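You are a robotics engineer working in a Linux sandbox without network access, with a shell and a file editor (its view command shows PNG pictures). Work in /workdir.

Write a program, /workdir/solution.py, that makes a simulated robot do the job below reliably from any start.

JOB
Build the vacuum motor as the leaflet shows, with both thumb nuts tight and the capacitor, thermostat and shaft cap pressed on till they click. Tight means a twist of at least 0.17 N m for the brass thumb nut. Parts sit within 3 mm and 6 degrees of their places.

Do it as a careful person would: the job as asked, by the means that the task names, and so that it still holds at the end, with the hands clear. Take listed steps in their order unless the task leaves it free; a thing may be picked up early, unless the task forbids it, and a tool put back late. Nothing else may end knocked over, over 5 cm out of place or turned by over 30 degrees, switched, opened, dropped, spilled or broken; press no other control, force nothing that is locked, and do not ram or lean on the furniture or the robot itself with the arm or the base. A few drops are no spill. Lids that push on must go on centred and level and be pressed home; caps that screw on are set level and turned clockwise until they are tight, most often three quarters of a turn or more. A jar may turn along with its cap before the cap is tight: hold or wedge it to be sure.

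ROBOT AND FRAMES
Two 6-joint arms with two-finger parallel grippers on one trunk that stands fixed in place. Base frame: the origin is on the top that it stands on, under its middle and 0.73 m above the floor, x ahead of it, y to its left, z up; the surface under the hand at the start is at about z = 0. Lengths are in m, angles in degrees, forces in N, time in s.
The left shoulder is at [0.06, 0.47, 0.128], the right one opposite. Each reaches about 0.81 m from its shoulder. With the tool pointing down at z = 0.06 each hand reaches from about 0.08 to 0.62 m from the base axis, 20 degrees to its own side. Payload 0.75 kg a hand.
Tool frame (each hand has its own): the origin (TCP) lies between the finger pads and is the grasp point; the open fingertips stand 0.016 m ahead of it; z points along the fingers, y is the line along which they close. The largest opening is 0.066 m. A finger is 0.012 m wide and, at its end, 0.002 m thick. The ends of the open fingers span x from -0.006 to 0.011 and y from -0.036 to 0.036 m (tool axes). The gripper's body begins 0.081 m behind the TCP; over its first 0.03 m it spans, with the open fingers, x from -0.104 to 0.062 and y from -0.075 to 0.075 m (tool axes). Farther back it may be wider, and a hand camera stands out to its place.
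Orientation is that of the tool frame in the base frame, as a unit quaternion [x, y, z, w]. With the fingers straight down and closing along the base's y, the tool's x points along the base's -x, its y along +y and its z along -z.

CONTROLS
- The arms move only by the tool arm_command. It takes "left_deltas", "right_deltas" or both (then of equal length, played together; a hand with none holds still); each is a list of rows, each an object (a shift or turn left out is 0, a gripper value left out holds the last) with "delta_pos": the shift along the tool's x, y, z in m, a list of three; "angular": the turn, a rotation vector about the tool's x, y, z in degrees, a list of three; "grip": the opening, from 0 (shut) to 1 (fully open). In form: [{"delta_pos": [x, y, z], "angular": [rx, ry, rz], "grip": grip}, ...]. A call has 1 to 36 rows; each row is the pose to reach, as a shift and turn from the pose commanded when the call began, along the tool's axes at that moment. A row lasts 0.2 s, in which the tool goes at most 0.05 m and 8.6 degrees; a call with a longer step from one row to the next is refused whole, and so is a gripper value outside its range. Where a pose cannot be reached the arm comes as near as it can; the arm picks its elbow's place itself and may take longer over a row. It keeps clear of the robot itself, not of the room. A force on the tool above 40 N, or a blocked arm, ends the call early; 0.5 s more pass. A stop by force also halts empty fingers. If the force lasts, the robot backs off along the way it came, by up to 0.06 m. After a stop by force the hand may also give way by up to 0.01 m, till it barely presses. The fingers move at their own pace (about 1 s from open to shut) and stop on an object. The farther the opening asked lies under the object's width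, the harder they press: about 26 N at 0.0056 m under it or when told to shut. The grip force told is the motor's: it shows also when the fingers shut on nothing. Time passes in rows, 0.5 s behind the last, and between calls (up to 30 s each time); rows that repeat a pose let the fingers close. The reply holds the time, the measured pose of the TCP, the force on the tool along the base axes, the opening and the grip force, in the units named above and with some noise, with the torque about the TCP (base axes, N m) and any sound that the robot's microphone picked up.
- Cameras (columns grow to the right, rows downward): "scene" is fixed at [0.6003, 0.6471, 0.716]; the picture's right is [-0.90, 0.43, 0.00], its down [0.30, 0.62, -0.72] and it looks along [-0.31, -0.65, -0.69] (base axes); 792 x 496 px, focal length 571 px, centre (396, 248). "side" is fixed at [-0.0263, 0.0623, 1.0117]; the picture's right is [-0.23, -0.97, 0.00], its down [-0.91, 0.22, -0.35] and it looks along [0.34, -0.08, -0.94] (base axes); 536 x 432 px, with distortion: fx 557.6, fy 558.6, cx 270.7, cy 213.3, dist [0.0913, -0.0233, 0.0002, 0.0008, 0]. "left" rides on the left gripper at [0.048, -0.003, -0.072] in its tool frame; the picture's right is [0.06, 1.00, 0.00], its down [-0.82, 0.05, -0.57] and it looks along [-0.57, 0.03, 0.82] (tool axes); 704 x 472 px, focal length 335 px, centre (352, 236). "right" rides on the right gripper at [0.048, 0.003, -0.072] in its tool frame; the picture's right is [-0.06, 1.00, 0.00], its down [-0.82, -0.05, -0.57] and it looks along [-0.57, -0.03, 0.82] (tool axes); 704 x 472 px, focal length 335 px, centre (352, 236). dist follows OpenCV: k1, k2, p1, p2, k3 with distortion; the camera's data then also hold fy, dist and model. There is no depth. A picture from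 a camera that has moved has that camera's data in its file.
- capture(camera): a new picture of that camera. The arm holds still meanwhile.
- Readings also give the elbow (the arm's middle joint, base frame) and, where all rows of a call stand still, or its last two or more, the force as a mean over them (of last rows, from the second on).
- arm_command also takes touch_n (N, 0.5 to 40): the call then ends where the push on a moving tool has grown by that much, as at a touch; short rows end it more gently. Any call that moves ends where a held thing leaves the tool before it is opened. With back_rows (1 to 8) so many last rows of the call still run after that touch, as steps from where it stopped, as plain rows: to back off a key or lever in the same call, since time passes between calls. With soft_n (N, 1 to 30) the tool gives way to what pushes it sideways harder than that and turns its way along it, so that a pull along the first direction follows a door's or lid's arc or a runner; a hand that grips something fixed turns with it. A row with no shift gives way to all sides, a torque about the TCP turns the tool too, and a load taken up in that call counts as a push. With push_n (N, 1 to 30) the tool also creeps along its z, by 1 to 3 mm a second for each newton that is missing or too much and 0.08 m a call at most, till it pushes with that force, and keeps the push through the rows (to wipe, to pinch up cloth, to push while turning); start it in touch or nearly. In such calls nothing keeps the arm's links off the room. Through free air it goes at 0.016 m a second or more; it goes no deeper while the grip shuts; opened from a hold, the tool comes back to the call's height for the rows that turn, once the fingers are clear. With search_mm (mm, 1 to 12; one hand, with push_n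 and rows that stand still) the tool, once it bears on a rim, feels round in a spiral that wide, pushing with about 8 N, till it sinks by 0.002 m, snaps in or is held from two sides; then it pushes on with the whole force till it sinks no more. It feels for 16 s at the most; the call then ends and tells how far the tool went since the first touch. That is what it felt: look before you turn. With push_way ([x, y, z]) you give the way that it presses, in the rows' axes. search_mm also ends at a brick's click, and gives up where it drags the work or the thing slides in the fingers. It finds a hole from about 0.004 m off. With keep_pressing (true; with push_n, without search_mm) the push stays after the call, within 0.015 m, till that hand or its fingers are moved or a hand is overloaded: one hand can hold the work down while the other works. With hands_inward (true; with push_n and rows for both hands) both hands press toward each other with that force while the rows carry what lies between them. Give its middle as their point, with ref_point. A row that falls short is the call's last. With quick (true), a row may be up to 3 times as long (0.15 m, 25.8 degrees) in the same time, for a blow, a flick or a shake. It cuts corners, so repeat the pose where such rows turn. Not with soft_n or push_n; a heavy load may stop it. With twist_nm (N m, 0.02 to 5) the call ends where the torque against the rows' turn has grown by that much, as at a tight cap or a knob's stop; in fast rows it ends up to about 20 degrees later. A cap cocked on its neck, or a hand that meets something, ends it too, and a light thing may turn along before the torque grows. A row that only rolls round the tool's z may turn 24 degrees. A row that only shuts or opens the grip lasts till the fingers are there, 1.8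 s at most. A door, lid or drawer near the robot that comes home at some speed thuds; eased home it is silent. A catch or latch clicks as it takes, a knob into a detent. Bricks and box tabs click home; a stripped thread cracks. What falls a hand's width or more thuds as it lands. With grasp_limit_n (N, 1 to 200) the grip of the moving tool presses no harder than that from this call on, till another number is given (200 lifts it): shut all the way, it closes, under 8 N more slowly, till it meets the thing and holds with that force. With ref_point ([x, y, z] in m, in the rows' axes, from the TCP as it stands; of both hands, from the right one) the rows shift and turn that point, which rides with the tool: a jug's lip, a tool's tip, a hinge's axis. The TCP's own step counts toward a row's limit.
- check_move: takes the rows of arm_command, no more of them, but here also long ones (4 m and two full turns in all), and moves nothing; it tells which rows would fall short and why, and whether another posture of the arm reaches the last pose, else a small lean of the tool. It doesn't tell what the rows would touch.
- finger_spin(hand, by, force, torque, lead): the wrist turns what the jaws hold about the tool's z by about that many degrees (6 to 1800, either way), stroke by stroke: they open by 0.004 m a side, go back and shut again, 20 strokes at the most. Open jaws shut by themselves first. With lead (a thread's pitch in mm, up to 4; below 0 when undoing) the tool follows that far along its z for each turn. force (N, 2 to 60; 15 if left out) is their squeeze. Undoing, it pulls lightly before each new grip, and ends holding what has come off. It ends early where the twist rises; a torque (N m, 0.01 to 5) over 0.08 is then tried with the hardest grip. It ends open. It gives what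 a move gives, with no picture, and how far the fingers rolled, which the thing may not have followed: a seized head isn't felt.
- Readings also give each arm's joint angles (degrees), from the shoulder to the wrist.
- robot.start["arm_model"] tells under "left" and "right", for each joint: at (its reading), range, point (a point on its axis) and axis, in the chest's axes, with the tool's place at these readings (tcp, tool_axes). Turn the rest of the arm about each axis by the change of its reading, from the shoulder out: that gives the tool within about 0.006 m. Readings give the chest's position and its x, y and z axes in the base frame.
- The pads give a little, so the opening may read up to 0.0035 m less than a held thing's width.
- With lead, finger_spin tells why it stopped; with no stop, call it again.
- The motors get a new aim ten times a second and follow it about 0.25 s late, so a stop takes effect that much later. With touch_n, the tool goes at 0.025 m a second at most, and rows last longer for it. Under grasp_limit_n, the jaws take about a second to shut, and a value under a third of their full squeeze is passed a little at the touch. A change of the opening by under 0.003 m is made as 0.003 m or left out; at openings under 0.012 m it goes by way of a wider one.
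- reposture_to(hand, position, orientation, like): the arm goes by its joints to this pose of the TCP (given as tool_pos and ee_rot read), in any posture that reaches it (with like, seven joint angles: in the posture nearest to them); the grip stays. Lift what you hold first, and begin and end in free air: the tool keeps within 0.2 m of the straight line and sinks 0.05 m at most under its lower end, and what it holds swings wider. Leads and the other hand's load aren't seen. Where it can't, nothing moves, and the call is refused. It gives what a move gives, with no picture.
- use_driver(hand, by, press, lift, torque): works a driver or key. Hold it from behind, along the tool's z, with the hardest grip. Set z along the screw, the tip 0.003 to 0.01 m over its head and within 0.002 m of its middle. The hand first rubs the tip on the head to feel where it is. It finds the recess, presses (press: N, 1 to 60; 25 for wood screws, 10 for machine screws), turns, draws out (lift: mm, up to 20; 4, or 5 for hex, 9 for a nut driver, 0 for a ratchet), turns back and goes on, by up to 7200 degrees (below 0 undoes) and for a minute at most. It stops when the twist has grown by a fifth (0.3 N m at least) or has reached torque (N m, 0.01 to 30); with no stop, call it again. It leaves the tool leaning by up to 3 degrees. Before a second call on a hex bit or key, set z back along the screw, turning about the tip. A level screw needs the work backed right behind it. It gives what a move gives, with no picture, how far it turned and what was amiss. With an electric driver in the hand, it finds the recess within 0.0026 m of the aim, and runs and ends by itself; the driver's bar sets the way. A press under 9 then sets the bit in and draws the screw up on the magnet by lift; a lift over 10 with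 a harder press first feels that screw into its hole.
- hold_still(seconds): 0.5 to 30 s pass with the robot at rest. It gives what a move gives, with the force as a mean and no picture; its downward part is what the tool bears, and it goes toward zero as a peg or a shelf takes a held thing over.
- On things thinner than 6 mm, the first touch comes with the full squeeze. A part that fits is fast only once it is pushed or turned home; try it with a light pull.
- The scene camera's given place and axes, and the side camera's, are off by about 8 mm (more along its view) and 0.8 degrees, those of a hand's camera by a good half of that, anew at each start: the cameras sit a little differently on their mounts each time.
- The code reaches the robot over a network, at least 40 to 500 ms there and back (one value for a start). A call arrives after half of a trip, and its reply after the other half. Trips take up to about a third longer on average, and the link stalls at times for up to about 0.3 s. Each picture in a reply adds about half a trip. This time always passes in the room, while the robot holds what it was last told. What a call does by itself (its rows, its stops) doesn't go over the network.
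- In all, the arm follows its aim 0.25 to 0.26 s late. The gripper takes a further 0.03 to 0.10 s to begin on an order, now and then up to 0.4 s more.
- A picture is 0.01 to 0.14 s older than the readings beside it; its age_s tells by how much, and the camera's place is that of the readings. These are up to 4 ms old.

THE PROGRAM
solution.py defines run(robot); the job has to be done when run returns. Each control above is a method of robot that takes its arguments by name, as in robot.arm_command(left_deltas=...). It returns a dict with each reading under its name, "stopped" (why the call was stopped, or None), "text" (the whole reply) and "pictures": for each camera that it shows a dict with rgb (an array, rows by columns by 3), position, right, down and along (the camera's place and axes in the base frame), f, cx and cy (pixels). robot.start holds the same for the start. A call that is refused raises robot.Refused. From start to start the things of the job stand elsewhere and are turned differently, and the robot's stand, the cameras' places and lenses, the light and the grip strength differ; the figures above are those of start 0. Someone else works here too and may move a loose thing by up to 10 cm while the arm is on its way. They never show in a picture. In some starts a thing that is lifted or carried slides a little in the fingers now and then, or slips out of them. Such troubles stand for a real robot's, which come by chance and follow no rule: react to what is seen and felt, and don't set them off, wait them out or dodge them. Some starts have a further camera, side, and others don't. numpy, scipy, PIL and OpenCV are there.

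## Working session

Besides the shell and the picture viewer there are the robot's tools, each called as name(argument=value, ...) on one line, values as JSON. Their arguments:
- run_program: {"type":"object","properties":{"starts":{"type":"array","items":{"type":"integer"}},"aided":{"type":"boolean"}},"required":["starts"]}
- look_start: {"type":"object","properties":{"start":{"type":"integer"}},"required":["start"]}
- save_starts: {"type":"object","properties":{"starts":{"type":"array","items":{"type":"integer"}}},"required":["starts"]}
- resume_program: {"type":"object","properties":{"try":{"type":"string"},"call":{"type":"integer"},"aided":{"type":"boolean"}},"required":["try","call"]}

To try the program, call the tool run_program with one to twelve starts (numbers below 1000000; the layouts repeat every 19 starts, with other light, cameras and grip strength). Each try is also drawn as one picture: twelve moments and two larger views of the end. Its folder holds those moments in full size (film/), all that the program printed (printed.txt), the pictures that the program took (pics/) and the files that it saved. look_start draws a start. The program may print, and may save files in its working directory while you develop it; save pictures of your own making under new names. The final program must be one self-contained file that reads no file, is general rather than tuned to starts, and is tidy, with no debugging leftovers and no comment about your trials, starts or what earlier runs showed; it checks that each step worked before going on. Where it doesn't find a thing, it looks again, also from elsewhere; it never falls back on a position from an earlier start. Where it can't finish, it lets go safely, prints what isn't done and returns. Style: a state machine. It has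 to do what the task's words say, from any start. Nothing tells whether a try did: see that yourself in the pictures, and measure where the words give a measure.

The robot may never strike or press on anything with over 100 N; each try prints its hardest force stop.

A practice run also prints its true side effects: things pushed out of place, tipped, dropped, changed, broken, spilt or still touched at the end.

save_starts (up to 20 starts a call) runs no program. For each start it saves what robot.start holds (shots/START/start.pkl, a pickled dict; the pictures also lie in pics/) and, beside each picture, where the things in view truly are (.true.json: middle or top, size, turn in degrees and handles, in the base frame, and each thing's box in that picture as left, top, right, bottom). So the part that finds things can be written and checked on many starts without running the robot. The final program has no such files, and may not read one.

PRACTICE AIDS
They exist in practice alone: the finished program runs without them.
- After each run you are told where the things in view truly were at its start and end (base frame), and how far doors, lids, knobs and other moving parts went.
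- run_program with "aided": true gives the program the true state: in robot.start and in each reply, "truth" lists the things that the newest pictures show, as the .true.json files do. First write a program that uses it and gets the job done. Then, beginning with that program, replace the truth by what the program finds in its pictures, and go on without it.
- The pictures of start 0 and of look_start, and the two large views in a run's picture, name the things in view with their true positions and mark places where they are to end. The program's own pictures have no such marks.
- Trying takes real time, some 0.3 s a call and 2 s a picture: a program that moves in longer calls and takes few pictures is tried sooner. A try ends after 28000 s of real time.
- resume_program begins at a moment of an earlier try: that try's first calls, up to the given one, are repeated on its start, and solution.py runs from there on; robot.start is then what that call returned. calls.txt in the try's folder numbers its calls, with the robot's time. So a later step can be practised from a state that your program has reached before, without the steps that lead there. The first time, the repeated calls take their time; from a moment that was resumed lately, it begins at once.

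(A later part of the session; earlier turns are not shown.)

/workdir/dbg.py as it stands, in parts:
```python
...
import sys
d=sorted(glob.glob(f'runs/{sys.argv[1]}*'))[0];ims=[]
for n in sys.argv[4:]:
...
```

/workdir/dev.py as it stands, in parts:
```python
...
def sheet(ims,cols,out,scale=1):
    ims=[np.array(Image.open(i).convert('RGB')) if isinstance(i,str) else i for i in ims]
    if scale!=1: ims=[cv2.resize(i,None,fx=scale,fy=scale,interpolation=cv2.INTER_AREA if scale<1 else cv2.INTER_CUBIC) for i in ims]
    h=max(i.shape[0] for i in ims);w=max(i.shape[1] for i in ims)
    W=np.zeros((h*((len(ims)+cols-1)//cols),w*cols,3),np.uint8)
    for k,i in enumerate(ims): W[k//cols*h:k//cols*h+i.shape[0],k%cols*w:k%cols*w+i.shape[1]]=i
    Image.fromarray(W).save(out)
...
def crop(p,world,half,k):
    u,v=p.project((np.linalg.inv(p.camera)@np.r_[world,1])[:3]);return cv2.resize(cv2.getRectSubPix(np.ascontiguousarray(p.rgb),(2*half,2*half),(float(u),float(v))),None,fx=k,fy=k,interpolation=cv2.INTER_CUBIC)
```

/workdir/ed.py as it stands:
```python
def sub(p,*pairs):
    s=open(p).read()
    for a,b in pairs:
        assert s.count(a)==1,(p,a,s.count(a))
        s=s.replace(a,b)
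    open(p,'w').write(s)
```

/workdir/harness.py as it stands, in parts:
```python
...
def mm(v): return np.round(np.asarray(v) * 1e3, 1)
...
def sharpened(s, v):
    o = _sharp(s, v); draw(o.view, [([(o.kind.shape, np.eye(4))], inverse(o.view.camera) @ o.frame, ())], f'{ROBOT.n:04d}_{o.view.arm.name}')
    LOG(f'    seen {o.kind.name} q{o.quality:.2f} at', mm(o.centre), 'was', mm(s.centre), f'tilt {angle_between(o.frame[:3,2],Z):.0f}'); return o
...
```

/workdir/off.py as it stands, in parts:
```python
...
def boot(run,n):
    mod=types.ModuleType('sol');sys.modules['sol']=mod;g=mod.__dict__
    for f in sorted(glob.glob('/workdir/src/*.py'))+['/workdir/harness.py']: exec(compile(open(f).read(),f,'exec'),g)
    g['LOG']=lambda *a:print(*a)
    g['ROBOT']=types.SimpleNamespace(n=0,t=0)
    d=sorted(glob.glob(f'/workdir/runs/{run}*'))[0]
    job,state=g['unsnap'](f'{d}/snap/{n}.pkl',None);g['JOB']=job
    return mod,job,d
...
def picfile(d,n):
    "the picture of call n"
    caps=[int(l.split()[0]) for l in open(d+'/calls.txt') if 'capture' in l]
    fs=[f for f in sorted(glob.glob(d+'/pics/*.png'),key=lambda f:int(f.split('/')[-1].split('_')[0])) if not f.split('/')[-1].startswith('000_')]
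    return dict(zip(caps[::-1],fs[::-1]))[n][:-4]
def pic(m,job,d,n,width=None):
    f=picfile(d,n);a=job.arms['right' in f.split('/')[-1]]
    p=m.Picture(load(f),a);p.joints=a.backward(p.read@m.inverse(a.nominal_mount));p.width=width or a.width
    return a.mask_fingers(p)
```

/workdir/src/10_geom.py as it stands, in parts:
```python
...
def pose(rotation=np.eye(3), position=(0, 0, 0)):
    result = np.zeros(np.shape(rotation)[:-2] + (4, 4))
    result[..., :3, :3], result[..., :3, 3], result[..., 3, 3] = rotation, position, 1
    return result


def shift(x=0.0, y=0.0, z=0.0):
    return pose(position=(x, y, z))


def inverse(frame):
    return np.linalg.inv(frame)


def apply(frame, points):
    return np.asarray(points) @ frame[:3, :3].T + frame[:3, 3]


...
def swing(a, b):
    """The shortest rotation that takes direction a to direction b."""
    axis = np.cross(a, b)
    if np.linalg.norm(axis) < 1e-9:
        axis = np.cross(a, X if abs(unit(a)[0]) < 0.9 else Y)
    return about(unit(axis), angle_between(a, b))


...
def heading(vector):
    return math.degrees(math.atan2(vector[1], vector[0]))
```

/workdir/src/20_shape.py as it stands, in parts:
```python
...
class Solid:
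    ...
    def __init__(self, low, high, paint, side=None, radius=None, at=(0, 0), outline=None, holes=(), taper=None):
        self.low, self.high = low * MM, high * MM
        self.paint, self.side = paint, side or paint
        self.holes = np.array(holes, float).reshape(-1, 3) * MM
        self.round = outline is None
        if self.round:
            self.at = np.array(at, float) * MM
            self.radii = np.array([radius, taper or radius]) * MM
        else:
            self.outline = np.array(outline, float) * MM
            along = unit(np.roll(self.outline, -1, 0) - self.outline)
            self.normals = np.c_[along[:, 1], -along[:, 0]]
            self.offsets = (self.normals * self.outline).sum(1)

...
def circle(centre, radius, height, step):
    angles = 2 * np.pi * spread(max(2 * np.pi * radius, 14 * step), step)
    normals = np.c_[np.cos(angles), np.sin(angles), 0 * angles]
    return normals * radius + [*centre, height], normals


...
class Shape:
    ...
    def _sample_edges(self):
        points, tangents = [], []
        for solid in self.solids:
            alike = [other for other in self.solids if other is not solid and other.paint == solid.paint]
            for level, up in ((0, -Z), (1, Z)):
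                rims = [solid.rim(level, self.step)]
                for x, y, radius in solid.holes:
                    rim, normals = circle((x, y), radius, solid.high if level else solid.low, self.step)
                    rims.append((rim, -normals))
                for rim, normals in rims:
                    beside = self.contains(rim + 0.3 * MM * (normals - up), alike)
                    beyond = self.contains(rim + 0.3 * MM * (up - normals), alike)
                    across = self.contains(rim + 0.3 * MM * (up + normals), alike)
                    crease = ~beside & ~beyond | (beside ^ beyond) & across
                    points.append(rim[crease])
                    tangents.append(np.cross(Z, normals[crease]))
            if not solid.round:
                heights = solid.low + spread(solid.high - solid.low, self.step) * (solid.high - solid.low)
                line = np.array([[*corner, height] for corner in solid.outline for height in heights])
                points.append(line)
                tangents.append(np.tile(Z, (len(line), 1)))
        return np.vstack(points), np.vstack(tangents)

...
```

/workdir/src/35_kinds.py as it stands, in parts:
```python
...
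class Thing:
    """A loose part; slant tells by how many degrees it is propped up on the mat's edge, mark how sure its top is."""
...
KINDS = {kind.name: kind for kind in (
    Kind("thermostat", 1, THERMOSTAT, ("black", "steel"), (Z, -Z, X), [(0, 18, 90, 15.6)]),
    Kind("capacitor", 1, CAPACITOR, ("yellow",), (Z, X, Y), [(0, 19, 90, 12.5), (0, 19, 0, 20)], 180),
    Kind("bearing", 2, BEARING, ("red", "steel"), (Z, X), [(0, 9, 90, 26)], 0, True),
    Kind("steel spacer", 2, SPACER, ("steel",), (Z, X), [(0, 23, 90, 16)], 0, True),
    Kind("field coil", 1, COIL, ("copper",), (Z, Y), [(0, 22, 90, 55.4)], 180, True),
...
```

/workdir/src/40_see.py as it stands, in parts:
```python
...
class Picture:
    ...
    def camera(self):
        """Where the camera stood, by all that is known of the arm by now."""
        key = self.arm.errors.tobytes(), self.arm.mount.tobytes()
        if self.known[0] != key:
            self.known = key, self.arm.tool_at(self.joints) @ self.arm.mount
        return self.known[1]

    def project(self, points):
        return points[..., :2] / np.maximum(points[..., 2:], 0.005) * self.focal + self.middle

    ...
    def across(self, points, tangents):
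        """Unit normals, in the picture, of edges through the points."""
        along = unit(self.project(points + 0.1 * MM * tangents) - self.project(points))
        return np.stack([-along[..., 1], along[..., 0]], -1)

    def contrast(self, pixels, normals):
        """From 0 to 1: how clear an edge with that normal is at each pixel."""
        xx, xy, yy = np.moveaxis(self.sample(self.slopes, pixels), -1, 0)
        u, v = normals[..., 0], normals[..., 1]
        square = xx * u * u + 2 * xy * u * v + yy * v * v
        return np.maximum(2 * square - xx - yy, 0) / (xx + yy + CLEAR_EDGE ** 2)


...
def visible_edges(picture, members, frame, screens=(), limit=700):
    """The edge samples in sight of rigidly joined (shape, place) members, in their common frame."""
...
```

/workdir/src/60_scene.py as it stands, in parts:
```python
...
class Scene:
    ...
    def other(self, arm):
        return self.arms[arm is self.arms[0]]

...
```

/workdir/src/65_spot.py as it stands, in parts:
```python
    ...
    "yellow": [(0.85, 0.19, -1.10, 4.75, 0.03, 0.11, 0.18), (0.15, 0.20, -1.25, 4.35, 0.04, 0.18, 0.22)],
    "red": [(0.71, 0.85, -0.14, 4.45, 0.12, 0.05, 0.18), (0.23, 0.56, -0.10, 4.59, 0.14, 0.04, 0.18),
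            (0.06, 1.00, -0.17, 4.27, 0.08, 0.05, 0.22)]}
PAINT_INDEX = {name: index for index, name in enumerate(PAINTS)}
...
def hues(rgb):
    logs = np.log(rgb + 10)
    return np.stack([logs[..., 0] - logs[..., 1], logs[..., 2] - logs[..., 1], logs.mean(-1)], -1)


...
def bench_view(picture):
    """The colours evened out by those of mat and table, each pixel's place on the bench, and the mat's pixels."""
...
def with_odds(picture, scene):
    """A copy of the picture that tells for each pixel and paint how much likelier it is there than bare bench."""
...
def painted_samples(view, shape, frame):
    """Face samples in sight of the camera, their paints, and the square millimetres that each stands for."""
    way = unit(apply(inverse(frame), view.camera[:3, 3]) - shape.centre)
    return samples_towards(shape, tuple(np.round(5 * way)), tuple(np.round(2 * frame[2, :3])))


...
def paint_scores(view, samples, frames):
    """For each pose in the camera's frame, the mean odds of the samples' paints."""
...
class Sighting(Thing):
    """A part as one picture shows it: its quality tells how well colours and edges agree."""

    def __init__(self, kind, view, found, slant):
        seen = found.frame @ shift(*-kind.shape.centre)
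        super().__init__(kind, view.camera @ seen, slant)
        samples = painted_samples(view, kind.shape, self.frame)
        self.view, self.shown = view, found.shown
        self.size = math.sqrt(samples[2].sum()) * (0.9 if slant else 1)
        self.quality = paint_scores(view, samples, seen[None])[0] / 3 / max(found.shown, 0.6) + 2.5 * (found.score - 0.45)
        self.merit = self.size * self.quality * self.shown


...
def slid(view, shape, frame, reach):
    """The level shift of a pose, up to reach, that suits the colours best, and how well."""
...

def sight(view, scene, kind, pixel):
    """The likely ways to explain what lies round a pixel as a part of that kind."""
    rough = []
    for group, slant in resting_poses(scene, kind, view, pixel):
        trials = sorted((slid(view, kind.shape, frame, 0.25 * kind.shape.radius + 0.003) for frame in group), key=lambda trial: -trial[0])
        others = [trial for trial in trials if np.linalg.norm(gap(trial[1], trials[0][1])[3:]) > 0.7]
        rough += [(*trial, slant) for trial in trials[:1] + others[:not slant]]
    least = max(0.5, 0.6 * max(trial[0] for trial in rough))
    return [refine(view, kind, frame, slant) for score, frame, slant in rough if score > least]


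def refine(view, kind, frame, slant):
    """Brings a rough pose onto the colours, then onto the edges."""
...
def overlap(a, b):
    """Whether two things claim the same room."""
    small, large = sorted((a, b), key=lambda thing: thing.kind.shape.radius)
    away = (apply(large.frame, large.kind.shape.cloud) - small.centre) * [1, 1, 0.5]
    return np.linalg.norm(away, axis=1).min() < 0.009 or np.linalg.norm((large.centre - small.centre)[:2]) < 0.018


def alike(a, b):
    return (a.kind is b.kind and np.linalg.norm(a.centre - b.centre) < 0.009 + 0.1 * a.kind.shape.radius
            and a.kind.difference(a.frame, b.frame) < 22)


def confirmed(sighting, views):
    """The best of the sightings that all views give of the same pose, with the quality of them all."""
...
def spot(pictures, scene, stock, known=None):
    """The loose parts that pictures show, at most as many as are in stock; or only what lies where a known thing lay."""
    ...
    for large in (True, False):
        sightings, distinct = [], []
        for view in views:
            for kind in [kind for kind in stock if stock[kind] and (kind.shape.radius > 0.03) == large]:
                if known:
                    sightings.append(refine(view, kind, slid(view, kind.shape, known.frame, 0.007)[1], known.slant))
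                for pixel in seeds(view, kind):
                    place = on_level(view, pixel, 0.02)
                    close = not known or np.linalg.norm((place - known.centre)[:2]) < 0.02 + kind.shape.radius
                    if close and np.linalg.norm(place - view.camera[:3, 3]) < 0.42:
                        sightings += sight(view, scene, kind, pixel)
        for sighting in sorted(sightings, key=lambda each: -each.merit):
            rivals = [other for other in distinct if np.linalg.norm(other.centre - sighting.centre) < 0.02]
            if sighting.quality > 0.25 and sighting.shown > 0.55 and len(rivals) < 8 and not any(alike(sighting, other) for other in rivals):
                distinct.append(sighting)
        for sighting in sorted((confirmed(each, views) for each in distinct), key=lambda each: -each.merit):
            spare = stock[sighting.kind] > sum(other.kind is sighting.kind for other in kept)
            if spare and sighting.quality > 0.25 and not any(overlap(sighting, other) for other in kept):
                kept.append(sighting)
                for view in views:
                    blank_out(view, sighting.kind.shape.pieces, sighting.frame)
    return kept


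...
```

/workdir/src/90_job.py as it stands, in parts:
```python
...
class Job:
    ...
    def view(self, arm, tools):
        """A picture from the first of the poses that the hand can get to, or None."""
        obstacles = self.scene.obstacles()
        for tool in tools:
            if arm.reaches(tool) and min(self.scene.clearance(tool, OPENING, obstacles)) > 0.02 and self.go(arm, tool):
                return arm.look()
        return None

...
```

View /workdir/v/a.png

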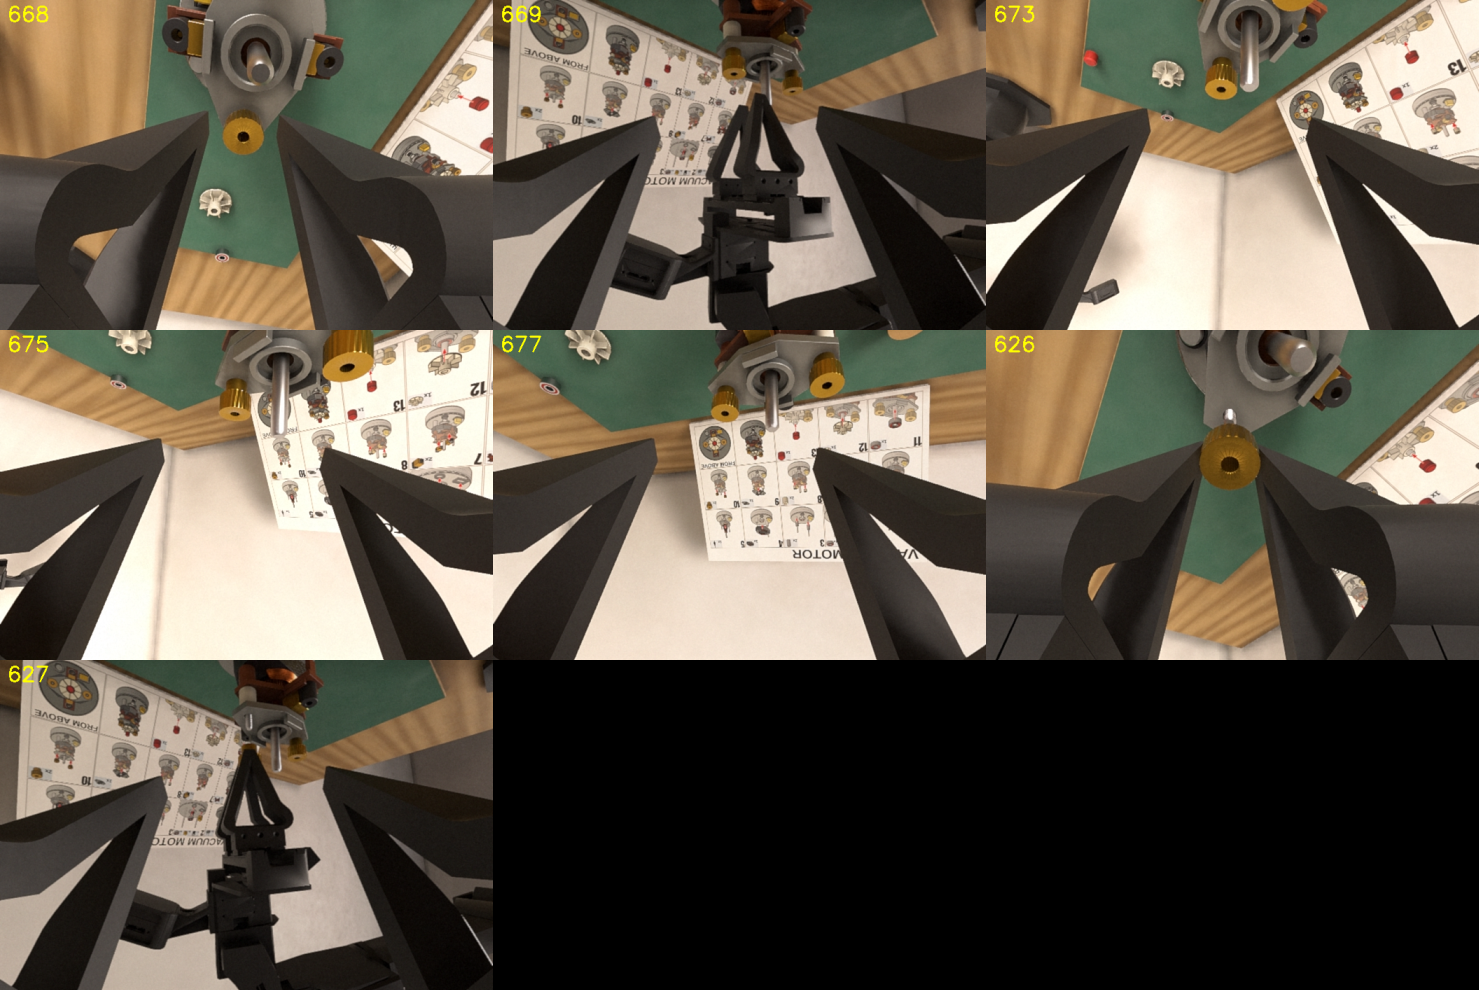

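```bash
cd /workdir && cat > crop.py <<'E'
# crop.py run x0 y0 x1 y1 scale cols name...   (dbg overlays, coordinates in overlay pixels)
from dev import *
import sys
d=sorted(glob.glob(f'runs/{sys.argv[1]}*'))[0];x0,y0,x1,y1=map(int,sys.argv[2:6]);ims=[]
for n in sys.argv[8:]:
    im=np.ascontiguousarray(np.array(Image.open(glob.glob(f'{d}/dbg/*{n}*.jpg')[0]).convert('RGB'))[y0:y1,x0:x1]);cv2.putText(im,n,(5,25),0,.8,(255,255,0),2);ims.append(im)
sheet(ims,int(sys.argv[7]),'v/a.png',float(sys.argv[6]))
E
python3 crop.py 030 450 0 950 480 1.2 2 765_r 765_l 838_r 838_l; awk '$1==765||$1==768' runs/030*/log.txt | cut -c1-140; for r in 024 025 028; do grep "WATCH\|BRING" runs/$r*/log.txt | sed 's/  */ /g;s/held.*//' | grep -v "play \[0. 0. 0.\]" | cut -c1-130 | head -40; done
```

```text
765 1724s     fit r n1 0.80 shown 0.88 d [ 0.   0.  -0.4]
765 1724s     fit r n1 0.79 shown 0.88 d [ 0.   0.1 -0.8]
765 1724s   CHECK held [ 0.  -0.1  1.5] [-0.4  1.  -0. ] w24.8 
765 1724s     fit r n17 0.51 shown 0.29 d [ 0.1  1.2 -0.9]
765 1724s     fit r n1 0.55 shown 1.00 d [ 0.6 -1.4 -3.3]
765 1724s     fit l n17 0.60 shown 0.18 d [ 0.2  0.5 -0.1]
765 1724s     fit l n1 0.43 shown 0.89 d [-0.6  0.3  0.2]
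765 1724s     fit l n1 0.73 shown 1.00 d [-1.2  1.4  1.1]
765 1724s   WATCH [ 2.1  1.3 11.6] [0.3 2.1 0.2] play [-3.7  0.8  0.1] [-0.3 -1.5 -0. ] held [-0.3 -0.1  1.8] [-0.3  1.  -0. ]
768 1728s     fit r n1 0.80 shown 0.88 d [ 0. -0. -0.]
768 1728s     fit r n1 0.80 shown 0.88 d [ 0. -0. -0.]
768 1728s   CHECK held [-0.4 -0.1  1.8] [-0.4  1.   0. ] w24.8 
768 1728s     fit r n17 0.51 shown 0.31 d [-0.1  0.1 -0. ]
768 1728s     fit r n1 0.48 shown 1.00 d [-0.1  0.  -0. ]
768 1728s     fit l n17 0.58 shown 0.16 d [ 0.2  0.5 -0.3]
768 1728s     fit l n1 0.42 shown 0.87 d [-0.1  0.3 -0.1]
768 1728s     fit l n1 0.69 shown 1.00 d [-0.2 -0.4  0.9]
768 1728s   WATCH [-0.2  0.7  8.8] [0.4 1.4 0.2] play [-3.9  0.7  0.1] [-0.3 -1.5 -0. ] held [-0.4 -0.1  1.8] [-0.3  1.   0. ]
381 822s BRING brush cpu3
386 839s WATCH [ 0.8 1.8 12.7] [ 1.7 -0.2 -0.2] play [-0.2 -0.4 0.8] [0. 0. 0.2] 
389 843s WATCH [-0.3 1. 10. ] [-0.4 0.2 -0.5] play [-0.2 -0.3 1.1] [-0. 0. 0.2] 
407 884s BRING brush cpu11
412 896s WATCH [ 0.4 2. 17.5] [0.7 0. 0.7] play [ 0.1 -0.2 0.2] [ 0. -0. -0.2] 
415 900s WATCH [-0.6 0.4 8.9] [ 0.2 0.3 -0.4] play [ 0.2 -0.3 0.1] [ 0. -0. -0.4] 
437 946s BRING nylon spacer cpu16
479 1028s BRING nylon spacer cpu22
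507 1086s BRING end bracket cpu4
512 1100s WATCH [-2. 0.5 16.1] [-0.6 -0.8 -1.6] play [ 1.6 -0.7 -0. ] [0.3 0.6 0. ] 
515 1104s WATCH [ 0.8 -0.9 11.1] [-0.2 -0.4 0.2] play [ 1.7 -0.7 0. ] [0.3 0.7 0. ] 
519 1110s WATCH [ 3.3 -0.1 27.4] [0. 0.1 0.4] play [-0.2 -0.2 -0. ] [-0. 0. -0.2] 
522 1115s WATCH [0.6 0.7 7.1] [-0.1 0.1 0.1] play [-0.2 -0.2 -0. ] [-0. 0. -0.2] 
542 1154s BRING thumb nut cpu13
547 1169s WATCH [ 0.1 -1.2 19. ] [0.1 2.2 0.2] play [-0.1 -0.1 -0. ] [-0. -0. 0.1] 
550 1174s WATCH [ 0.1 1.6 11.4] [-0.3 0.4 0.4] play [-0. -0.1 -0.1] [-0. -0. 0.1] 
```

View /workdir/v/a.png

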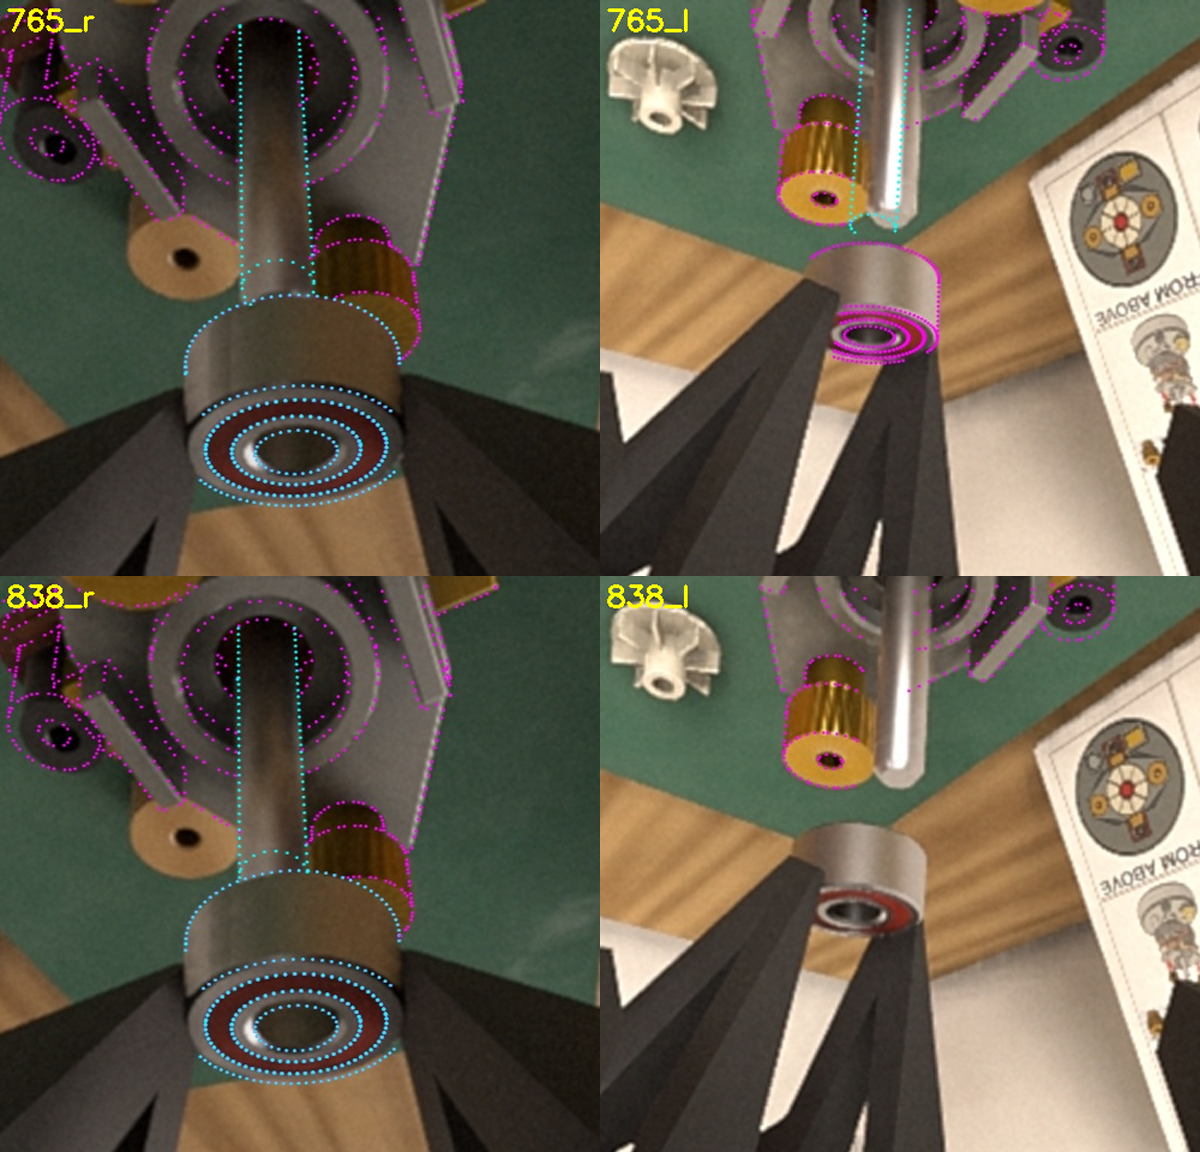

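```bash
cd /workdir && cat > t31.py <<'E'
from off import *
m,job,d=boot('030',658)
ims=[]
for n in (959,961,963,965,969,976,986,988,993,995,997,1033,1040,1049,1051,1057,1078,1085):
    try: f=picfile(d,n)
    except KeyError: print('no',n); continue
    im=np.array(Image.open(f+'.png').convert('RGB')).astype(float)
    red=cv2.GaussianBlur(im[...,0]-1.9*im[...,1],(0,0),5)
    y,x=np.unravel_index(red.argmax(),red.shape)
    g=glob.glob(f'{d}/dbg/{n:04d}_*.jpg')
    for src in ([cv2.resize(im.astype(np.uint8),None,fx=2,fy=2,interpolation=cv2.INTER_CUBIC)]+[np.array(Image.open(q).convert('RGB')) for q in g])[-2:]:
        c=np.ascontiguousarray(np.pad(src,((100,100),(100,100),(0,0)))[2*y:2*y+200,2*x:2*x+200]);cv2.putText(c,str(n),(5,20),0,.6,(255,255,0),2);ims.append(c)
sheet(ims,7,'v/a.png',1)
E
python3 t31.py; grep -c capture runs/030*/calls.txt
```

```text
no 1049
323
```

View /workdir/v/a.png

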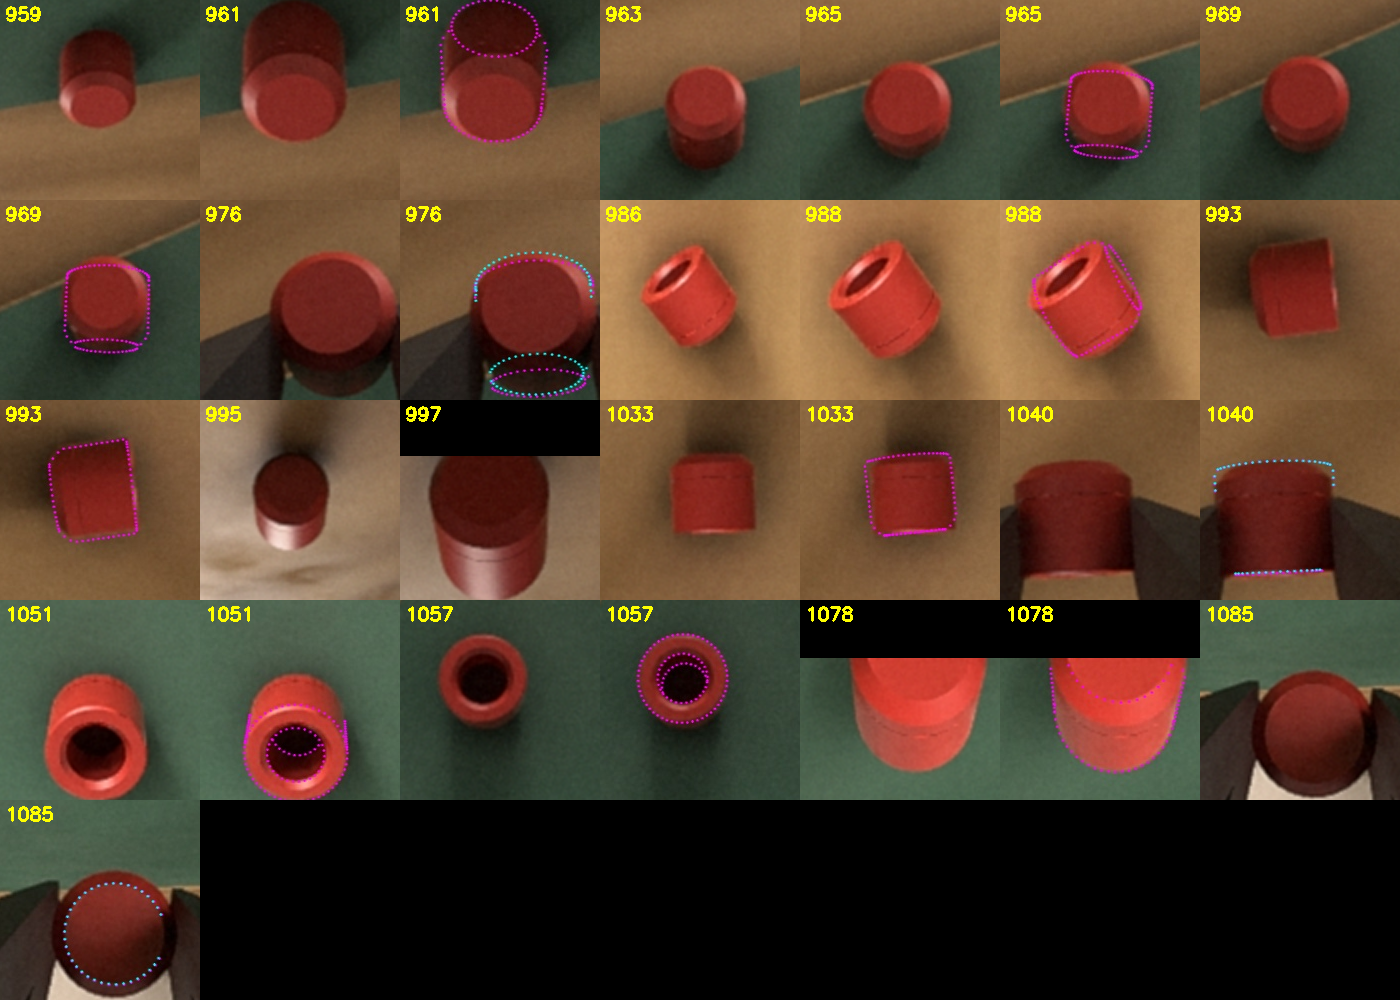

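```bash
cd /workdir && ls runs/030*/snap | tr '\n' ' '; cat > t32.py <<'E'
from off import *
m,job,d=boot('030',956)
sc=job.scene;kind=m.KINDS['shaft cap']
_conf=m.confirmed
def conf(s,views):
    o=_conf(s,views);print(f'  up {np.round(o.frame[:3,2],2)} at {np.round(o.centre*1e3)} q1 {s.quality:.2f} all {o.quality:.2f} merit {o.merit:.1f} size {o.size:.1f}');return o
m.confirmed=conf
np.set_printoptions(precision=2)
for ns in ((959,961),(963,965),(959,961,963,965),(986,988),(995,997),(986,988,993,995)):
    ps=[pic(m,job,d,n,0.0659) for n in ns];print(ns)
    seen=m.spot(ps,sc,{kind:1})
E
python3 t32.py
```

```text
1000.pkl 1030.pkl 1033.pkl 1040.pkl 1048.pkl 1051.pkl 1057.pkl 1064.pkl 1072.pkl 1078.pkl 1085.pkl 1088.pkl 1095.pkl 1096.pkl 1097.pkl 1100.pkl 1102.pkl 1105.pkl 657.pkl 658.pkl 664.pkl 667.pkl 677.pkl 680.pkl 749.pkl 753.pkl 760.pkl 763.pkl 842.pkl 855.pkl 889.pkl 893.pkl 900.pkl 904.pkl 911.pkl 919.pkl 920.pkl 923.pkl 925.pkl 930.pkl 937.pkl 941.pkl 948.pkl 951.pkl 954.pkl 956.pkl 961.pkl 965.pkl 969.pkl 976.pkl 983.pkl 988.pkl 993.pkl 997.pkl (959, 961)
  up [ 0.97 -0.26  0.01] at [ 225. -195.   20.] q1 1.06 all 1.00 merit 4.1 size 16.8
  up [ 0. -0.  1.] at [ 222. -194.   19.] q1 1.01 all 0.93 merit 3.7 size 16.0
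  up [-0.98  0.22 -0.  ] at [ 223. -195.   20.] q1 0.80 all 0.59 merit 2.5 size 17.6
  up [1.   0.   0.01] at [ 214. -193.    9.] q1 0.66 all 0.67 merit 2.8 size 16.7
  up [-0.92  0.39 -0.  ] at [ 213. -192.    8.] q1 0.60 all 0.30 merit 1.3 size 17.4
  up [ 0.34  0.94 -0.01] at [ 223. -194.   21.] q1 0.54 all 0.49 merit 2.0 size 16.4
  up [ 0.69 -0.14 -0.7 ] at [ 211. -191.   10.] q1 0.57 all 0.47 merit 1.8 size 14.4
  up [-0. -0. -1.] at [ 212. -193.    7.] q1 0.48 all 0.26 merit 1.0 size 16.6
  up [-0.  0.  1.] at [ 209. -191.    7.] q1 0.29 all 0.05 merit 0.2 size 15.7
(963, 965)
  up [-0.86  0.13  0.5 ] at [ 215. -192.   11.] q1 0.97 all 0.69 merit 2.7 size 14.9
  up [-0.29 -0.96 -0.  ] at [ 223. -194.   21.] q1 0.73 all 0.52 merit 2.1 size 16.5
  up [ 0.87 -0.04 -0.49] at [ 215. -191.   10.] q1 0.73 all 0.59 merit 2.2 size 14.4
  up [ 0.99  0.16 -0.  ] at [ 224. -195.   21.] q1 0.62 all 0.53 merit 2.2 size 16.9
  up [0.68 0.73 0.02] at [ 221. -194.    8.] q1 0.57 all 0.63 merit 2.6 size 16.7
  up [-0. -0.  1.] at [ 221. -195.   19.] q1 0.72 all 0.46 merit 1.6 size 12.5
  up [ 0.    0.02 -1.  ] at [ 223. -195.   18.] q1 0.54 all 0.60 merit 2.4 size 16.1
  up [-0.17  0.18  0.97] at [ 218. -195.    9.] q1 0.60 all 0.57 merit 2.1 size 13.7
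(959, 961, 963, 965)
  up [ 0.97 -0.26  0.01] at [ 225. -195.   20.] q1 1.06 all 0.91 merit 3.7 size 16.8
  up [ 0. -0.  1.] at [ 222. -194.   19.] q1 1.01 all 0.72 merit 2.9 size 16.0
  up [-0.86  0.13  0.5 ] at [ 215. -192.   11.] q1 0.97 all 0.55 merit 2.1 size 14.9
  up [-0.98  0.22 -0.  ] at [ 223. -195.   20.] q1 0.80 all 0.60 merit 2.5 size 17.6
  up [-0.29 -0.96 -0.  ] at [ 223. -194.   21.] q1 0.73 all 0.45 merit 1.8 size 16.5
  up [1.   0.   0.01] at [ 214. -193.    9.] q1 0.66 all 0.68 merit 2.8 size 16.7
  up [ 0.87 -0.04 -0.49] at [ 215. -191.   10.] q1 0.73 all 0.52 merit 2.0 size 14.4
  up [ 1.   -0.06  0.01] at [ 225. -195.   20.] q1 0.62 all 0.59 merit 2.4 size 16.8
  up [0.   0.01 1.  ] at [ 218. -195.    8.] q1 0.32 all 0.49 merit 1.7 size 12.5
(986, 988)
  up [ 0.83  0.55 -0.01] at [128.  -4.   9.] q1 0.69 all 0.62 merit 2.6 size 17.1
  up [-0.76 -0.65  0.  ] at [128.  -4.   9.] q1 0.67 all 0.54 merit 2.2 size 17.0
  up [-0.01  0.01  1.  ] at [127.  -6.   7.] q1 0.46 all 0.39 merit 1.5 size 14.3
(995, 997)
(986, 988, 993, 995)
  up [ 0.64 -0.77  0.  ] at [129.  -5.   8.] q1 0.76 all 0.84 merit 3.6 size 17.7
  up [ 0.83  0.55 -0.01] at [128.  -4.   9.] q1 0.69 all 0.24 merit 1.0 size 17.1
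  up [-0.76 -0.65  0.  ] at [128.  -4.   9.] q1 0.67 all 0.45 merit 1.9 size 17.0
  up [-0.65  0.76 -0.01] at [128.  -4.   8.] q1 0.50 all 0.64 merit 2.6 size 16.9
  up [-0.02  0.01  1.  ] at [125.  -0.   7.] q1 0.46 all 0.31 merit 1.3 size 17.3
```

```bash
cd /workdir && cat > t33.py <<'E'
from off import *
m,job,d=boot('030',956)
sc=job.scene;kind=m.KINDS['shaft cap'];ims=[]
np.set_printoptions(precision=2)
for n,F in ((959,0),(961,0),(963,0),(965,0),(988,1),(995,1),(1033,1)):
    p=pic(m,job,d,n,0.0659);v=m.with_odds(p,sc)
    fr=m.shift(.222,-.194,.012) if not F else m.pose(m.swing(m.Z,np.array([.64,-.77,0])),(.129,-.005,.0086))@m.shift(z=-.0073)
    s=m.refine(v,kind,m.slid(v,kind.shape,fr,.007)[1],0);s=m.sharpened(s,v)
    seen=m.inverse(v.camera)@s.frame
    P,T=m.visible_edges(v,[(kind.shape,np.eye(4))],seen);Q=m.apply(seen,P);uv=v.project(Q);c=v.contrast(uv,v.across(Q,T@seen[:3,:3].T))
    sm=m.painted_samples(v,kind.shape,s.frame)
    print(n,f'q {s.quality:.2f} edge {c.mean():.2f} paint {m.paint_scores(v,sm,seen[None])[0]:.2f}',m.mm(s.centre))
    x,y=uv.mean(0).astype(int);k=4
    cut=lambda a:cv2.resize(np.pad(a,((40,40),(40,40),(0,0)))[y:y+80,x:x+80],None,fx=k,fy=k,interpolation=cv2.INTER_CUBIC)
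    a=cut(p.rgb);b=cut(np.repeat((v.odds[...,m.PAINT_INDEX['red']]*40+128).astype(np.uint8)[...,None],3,2))
    for (u,w),cc in zip((uv-[x-40,y-40]+.5)*k-.5,c): cv2.circle(a,(int(u),int(w)),2,(int(255*(1-cc)),int(255*cc),255),-1)
    ims+=[a,b]
    rgb=m.bench_view(p)[0];print('   ',[m.hues(rgb[y+j,x]).round(2).tolist() for j in (-15,0,15)])
sheet(ims,4,'v/a.png',.9)
E
python3 t33.py
```

```text
    seen shaft cap q1.02 at [ 221.4 -194.5   18.6] was [ 222.  -194.4   19.3] tilt 0
959 q 1.02 edge 0.73 paint 1.47 [ 221.4 -194.5   18.6]
    [[1.07, -0.24, 3.55], [0.89, -0.15, 4.12], [0.95, -0.08, 4.45]]
    seen shaft cap q0.99 at [ 222.6 -194.7   19.4] was [ 222.4 -194.7   19.3] tilt 1
961 q 0.99 edge 0.71 paint 1.54 [ 222.6 -194.7   19.4]
    [[1.06, -0.24, 3.68], [0.92, -0.12, 4.23], [0.99, -0.14, 4.39]]
    seen shaft cap q1.01 at [ 221.6 -194.3   17.7] was [ 218.4 -192.9   19.3] tilt 1
963 q 1.01 edge 0.70 paint 1.61 [ 221.6 -194.3   17.7]
    [[0.97, -0.11, 4.45], [0.99, -0.11, 4.42], [0.96, -0.26, 3.66]]
    seen shaft cap q0.99 at [ 223.1 -195.2   18. ] was [ 220.9 -194.9   19.2] tilt 0
965 q 0.99 edge 0.62 paint 2.28 [ 223.1 -195.2   18. ]
    [[1.03, -0.15, 4.34], [1.03, -0.13, 4.37], [0.66, -0.17, 4.03]]
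    seen shaft cap q1.33 at [128.8  -5.5   7.3] was [128.7  -5.2   7.9] tilt 90
988 q 1.33 edge 0.72 paint 2.36 [128.8  -5.5   7.3]
    [[1.01, -0.14, 4.31], [0.76, -0.07, 4.7], [1.03, -0.16, 4.37]]
    seen shaft cap q0.62 at [130.5  -6.2   9.3] was [130.7  -8.    8.7] tilt 90
995 q 0.62 edge 0.68 paint 0.59 [130.5  -6.2   9.3]
    [[1.03, -0.38, 3.61], [1.04, -0.37, 3.71], [0.1, -0.06, 5.49]]
    seen shaft cap q1.25 at [128.3  -3.2   8. ] was [128.4  -3.1   8.4] tilt 90
1033 q 1.25 edge 0.75 paint 1.95 [128.3  -3.2   8. ]
    [[1.05, -0.16, 4.33], [1.06, -0.12, 4.39], [0.25, -0.35, 4.48]]
```

View /workdir/v/a.png

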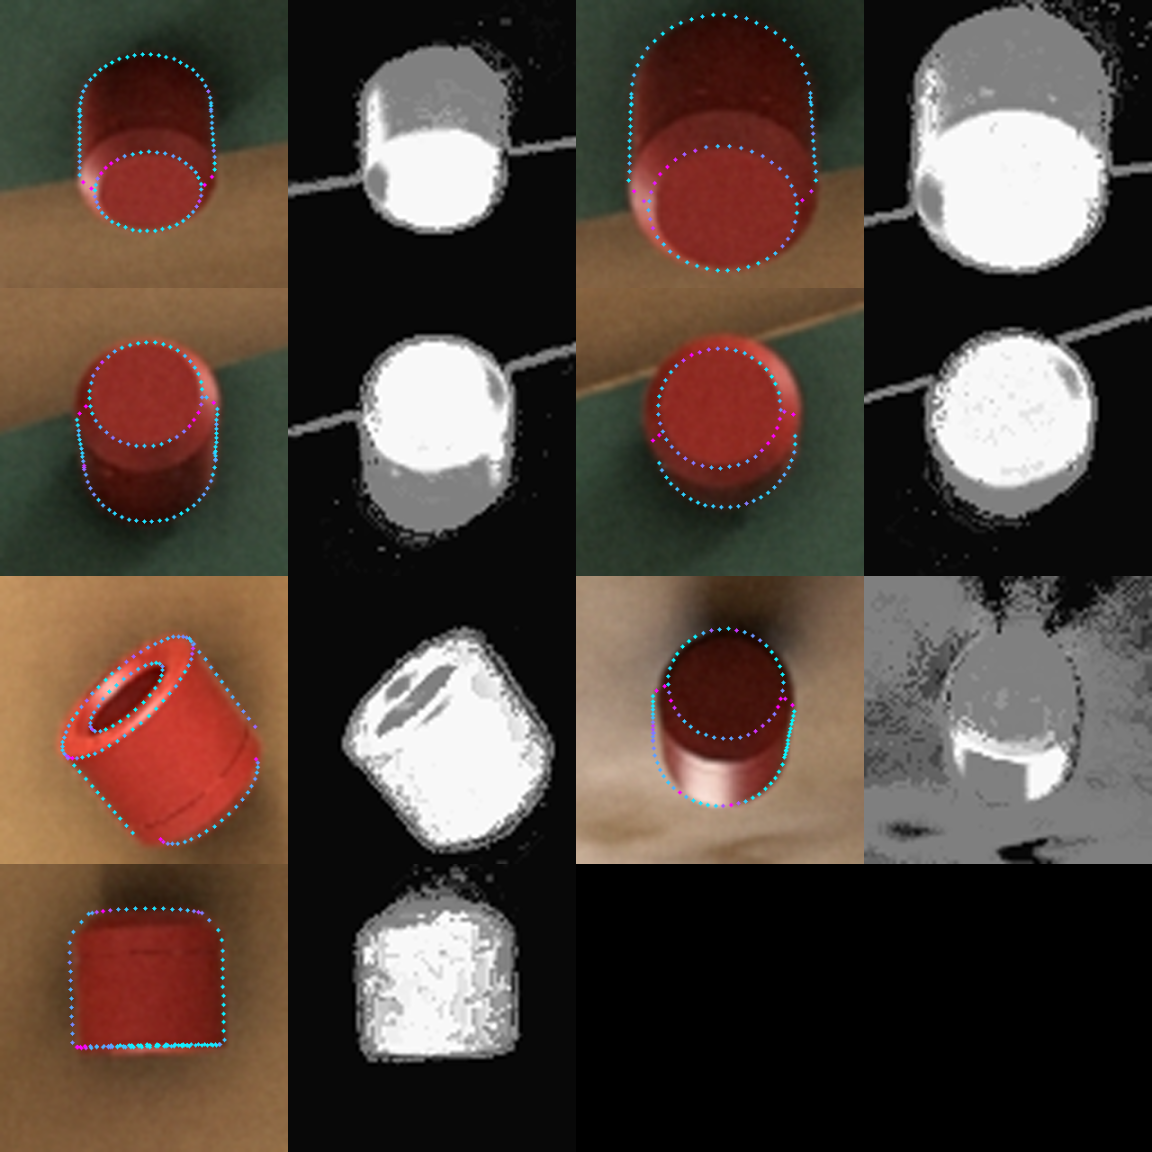

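```bash
cd /workdir && cp -r src src_bak_030 && cat > p1.py <<'E'
from ed import sub
sub('src/20_shape.py',
 ("        self.round = outline is None\n","        self.round, self.straight = outline is None, taper is None\n"),
 ("if other is not solid and other.paint == solid.paint]","if other is not solid and other.paint == solid.paint and other.straight]"))
sub('src/65_spot.py',
 ('''    "red": [(0.71, 0.85, -0.14, 4.45, 0.12, 0.05, 0.18), (0.23, 0.56, -0.10, 4.59, 0.14, 0.04, 0.18),
            (0.06, 1.00, -0.17, 4.27, 0.08, 0.05, 0.22)]}''',
  '''    "red": [(0.55, 0.88, -0.14, 4.42, 0.13, 0.05, 0.20), (0.2, 0.56, -0.10, 4.59, 0.14, 0.04, 0.18),
            (0.25, 1.00, -0.24, 3.80, 0.13, 0.08, 0.28)]}'''),
 ('''def sight(view, scene, kind, pixel):
    """The likely ways to explain what lies round a pixel as a part of that kind."""''',
  '''def sight(view, scene, kind, pixel, thorough):
    """The likely ways to explain what lies round a pixel as a part of that kind; if thorough, at every heading."""'''),
 ('''        rough += [(*trial, slant) for trial in trials[:1] + others[:not slant]]''',
  '''        rough += [(*trial, slant) for trial in (trials if thorough and not slant else trials[:1] + others[:not slant])]'''),
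 ('''                    close = not known or np.linalg.norm((place - known.centre)[:2]) < 0.02 + kind.shape.radius
                    if close and np.linalg.norm(place - view.camera[:3, 3]) < 0.42:
                        sightings += sight(view, scene, kind, pixel)''',
  '''                    close = not known or np.linalg.norm((place - known.centre)[:2]) < 0.02 + kind.shape.radius
                    if close and np.linalg.norm(place - view.camera[:3, 3]) < 0.42:
                        sightings += sight(view, scene, kind, pixel, bool(known) and not large and view is views[-1])'''),
 ('''        for sighting in sorted((confirmed(each, views) for each in distinct), key=lambda each: -each.merit):
''','''        ranked = sorted((confirmed(each, views) for each in distinct), key=lambda each: -each.merit)
        for sighting in ranked:
'''),
 ('''                kept.append(sighting)
''','''                rivals = [other.quality for other in ranked if overlap(sighting, other) and not alike(sighting, other)]
                sighting.lead = sighting.quality - max(rivals, default=0)
                kept.append(sighting)
'''),
 ('''    """A part as one picture shows it: its quality tells how well colours and edges agree."""''',
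  '''    """A part as one picture shows it: quality tells how well colours and edges agree, lead how much better than in any other pose."""'''),
 ("        self.view, self.shown = view, found.shown\n","        self.view, self.shown, self.lead = view, found.shown, 0.0\n"))
E
python3 p1.py; cat > t32.py <<'E'
from off import *
import time
m,job,d=boot('030',956)
sc=job.scene;kind=m.KINDS['shaft cap']
_conf=m.confirmed;rows=[]
def conf(s,views):
    o=_conf(s,views);rows.append((-o.merit,f'  up {np.round(o.frame[:3,2],2)} at {np.round(o.centre*1e3)} q1 {s.quality:.2f} all {o.quality:.2f} merit {o.merit:.1f} size {o.size:.1f}'));return o
m.confirmed=conf
np.set_printoptions(precision=2)
A=m.Thing(kind,m.shift(.222,-.194,.012));B=m.Thing(kind,m.shift(.129,-.004,0))
for ns,k in (((959,961),A),((963,965),A),((959,961,963,965),A),((986,988),B),((995,997),B),((986,988,993,995),B),((1032,1033),B)):
    try: ps=[pic(m,job,d,n,0.0659) for n in ns]
    except KeyError: ps=[pic(m,job,d,n,0.0659) for n in ns[1:]]
    t=time.time();rows.clear();seen=m.spot(ps,sc,{kind:1},k);print(ns,f'{time.time()-t:.1f}s lead',seen and round(seen[0].lead,2))
    for r in sorted(rows)[:3]: print(r[1])
E
python3 t32.py
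```

```text
(959, 961) 1.2s lead 0.35
  up [-0.01 -0.    1.  ] at [ 222. -195.   19.] q1 1.45 all 1.40 merit 5.5 size 15.7
  up [-0.    0.01 -1.  ] at [ 223. -195.   19.] q1 1.15 all 1.05 merit 4.3 size 16.5
  up [ 0.97 -0.24  0.01] at [ 224. -195.   20.] q1 0.96 all 1.02 merit 4.2 size 16.8
(963, 965) 1.1s lead 0.06
  up [-0.  0.  1.] at [ 223. -194.   19.] q1 1.36 all 0.94 merit 3.7 size 15.7
  up [ 0. -0. -1.] at [ 223. -195.   19.] q1 0.94 all 0.80 merit 3.3 size 16.6
  up [-0.05 -0.    1.  ] at [ 219. -195.    8.] q1 0.92 all 0.87 merit 2.9 size 11.2
(959, 961, 963, 965) 2.3s lead 0.26
  up [-0.01 -0.    1.  ] at [ 222. -195.   19.] q1 1.45 all 1.20 merit 4.7 size 15.7
  up [-0.    0.01 -1.  ] at [ 223. -195.   19.] q1 1.15 all 0.94 merit 3.8 size 16.5
  up [-0.01 -0.    1.  ] at [ 211. -193.    7.] q1 1.10 all 0.77 merit 3.1 size 16.0
(986, 988) 0.8s lead 0.25
  up [ 0.65 -0.76  0.  ] at [129.  -5.   8.] q1 1.26 all 1.19 merit 5.0 size 17.7
  up [-0.7   0.71 -0.02] at [128.  -4.   8.] q1 0.95 all 0.94 merit 3.8 size 16.7
  up [ 0.83  0.56 -0.01] at [128.  -4.   9.] q1 0.56 all 0.51 merit 2.1 size 17.1
(995, 997) 0.9s lead 0.35
  up [-0.62  0.79  0.01] at [124.   1.   6.] q1 0.85 all 0.80 merit 3.3 size 16.5
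  up [0.81 0.59 0.  ] at [128.  -2.   9.] q1 0.56 all 0.45 merit 1.8 size 16.6
  up [-0.77 -0.64  0.01] at [129.  -4.   8.] q1 0.41 all 0.38 merit 1.5 size 16.5
(986, 988, 993, 995) 1.6s lead 0.24
  up [ 0.64 -0.77  0.  ] at [129.  -5.   8.] q1 1.06 all 1.00 merit 4.2 size 17.7
  up [-0.67  0.74 -0.02] at [128.  -3.   8.] q1 0.61 all 0.77 merit 3.1 size 16.9
  up [-0.81 -0.59  0.  ] at [128.  -5.   9.] q1 0.70 all 0.46 merit 1.9 size 17.0
(1032, 1033) 0.4s lead 0.47
  up [ 0.61 -0.79  0.01] at [128.  -3.   9.] q1 1.22 all 1.15 merit 4.6 size 16.4
  up [-0.81 -0.59  0.  ] at [129.  -3.   9.] q1 0.72 all 0.68 merit 2.8 size 16.4
  up [-0.69  0.73  0.01] at [128.  -3.   9.] q1 0.71 all 0.66 merit 2.7 size 16.4
```

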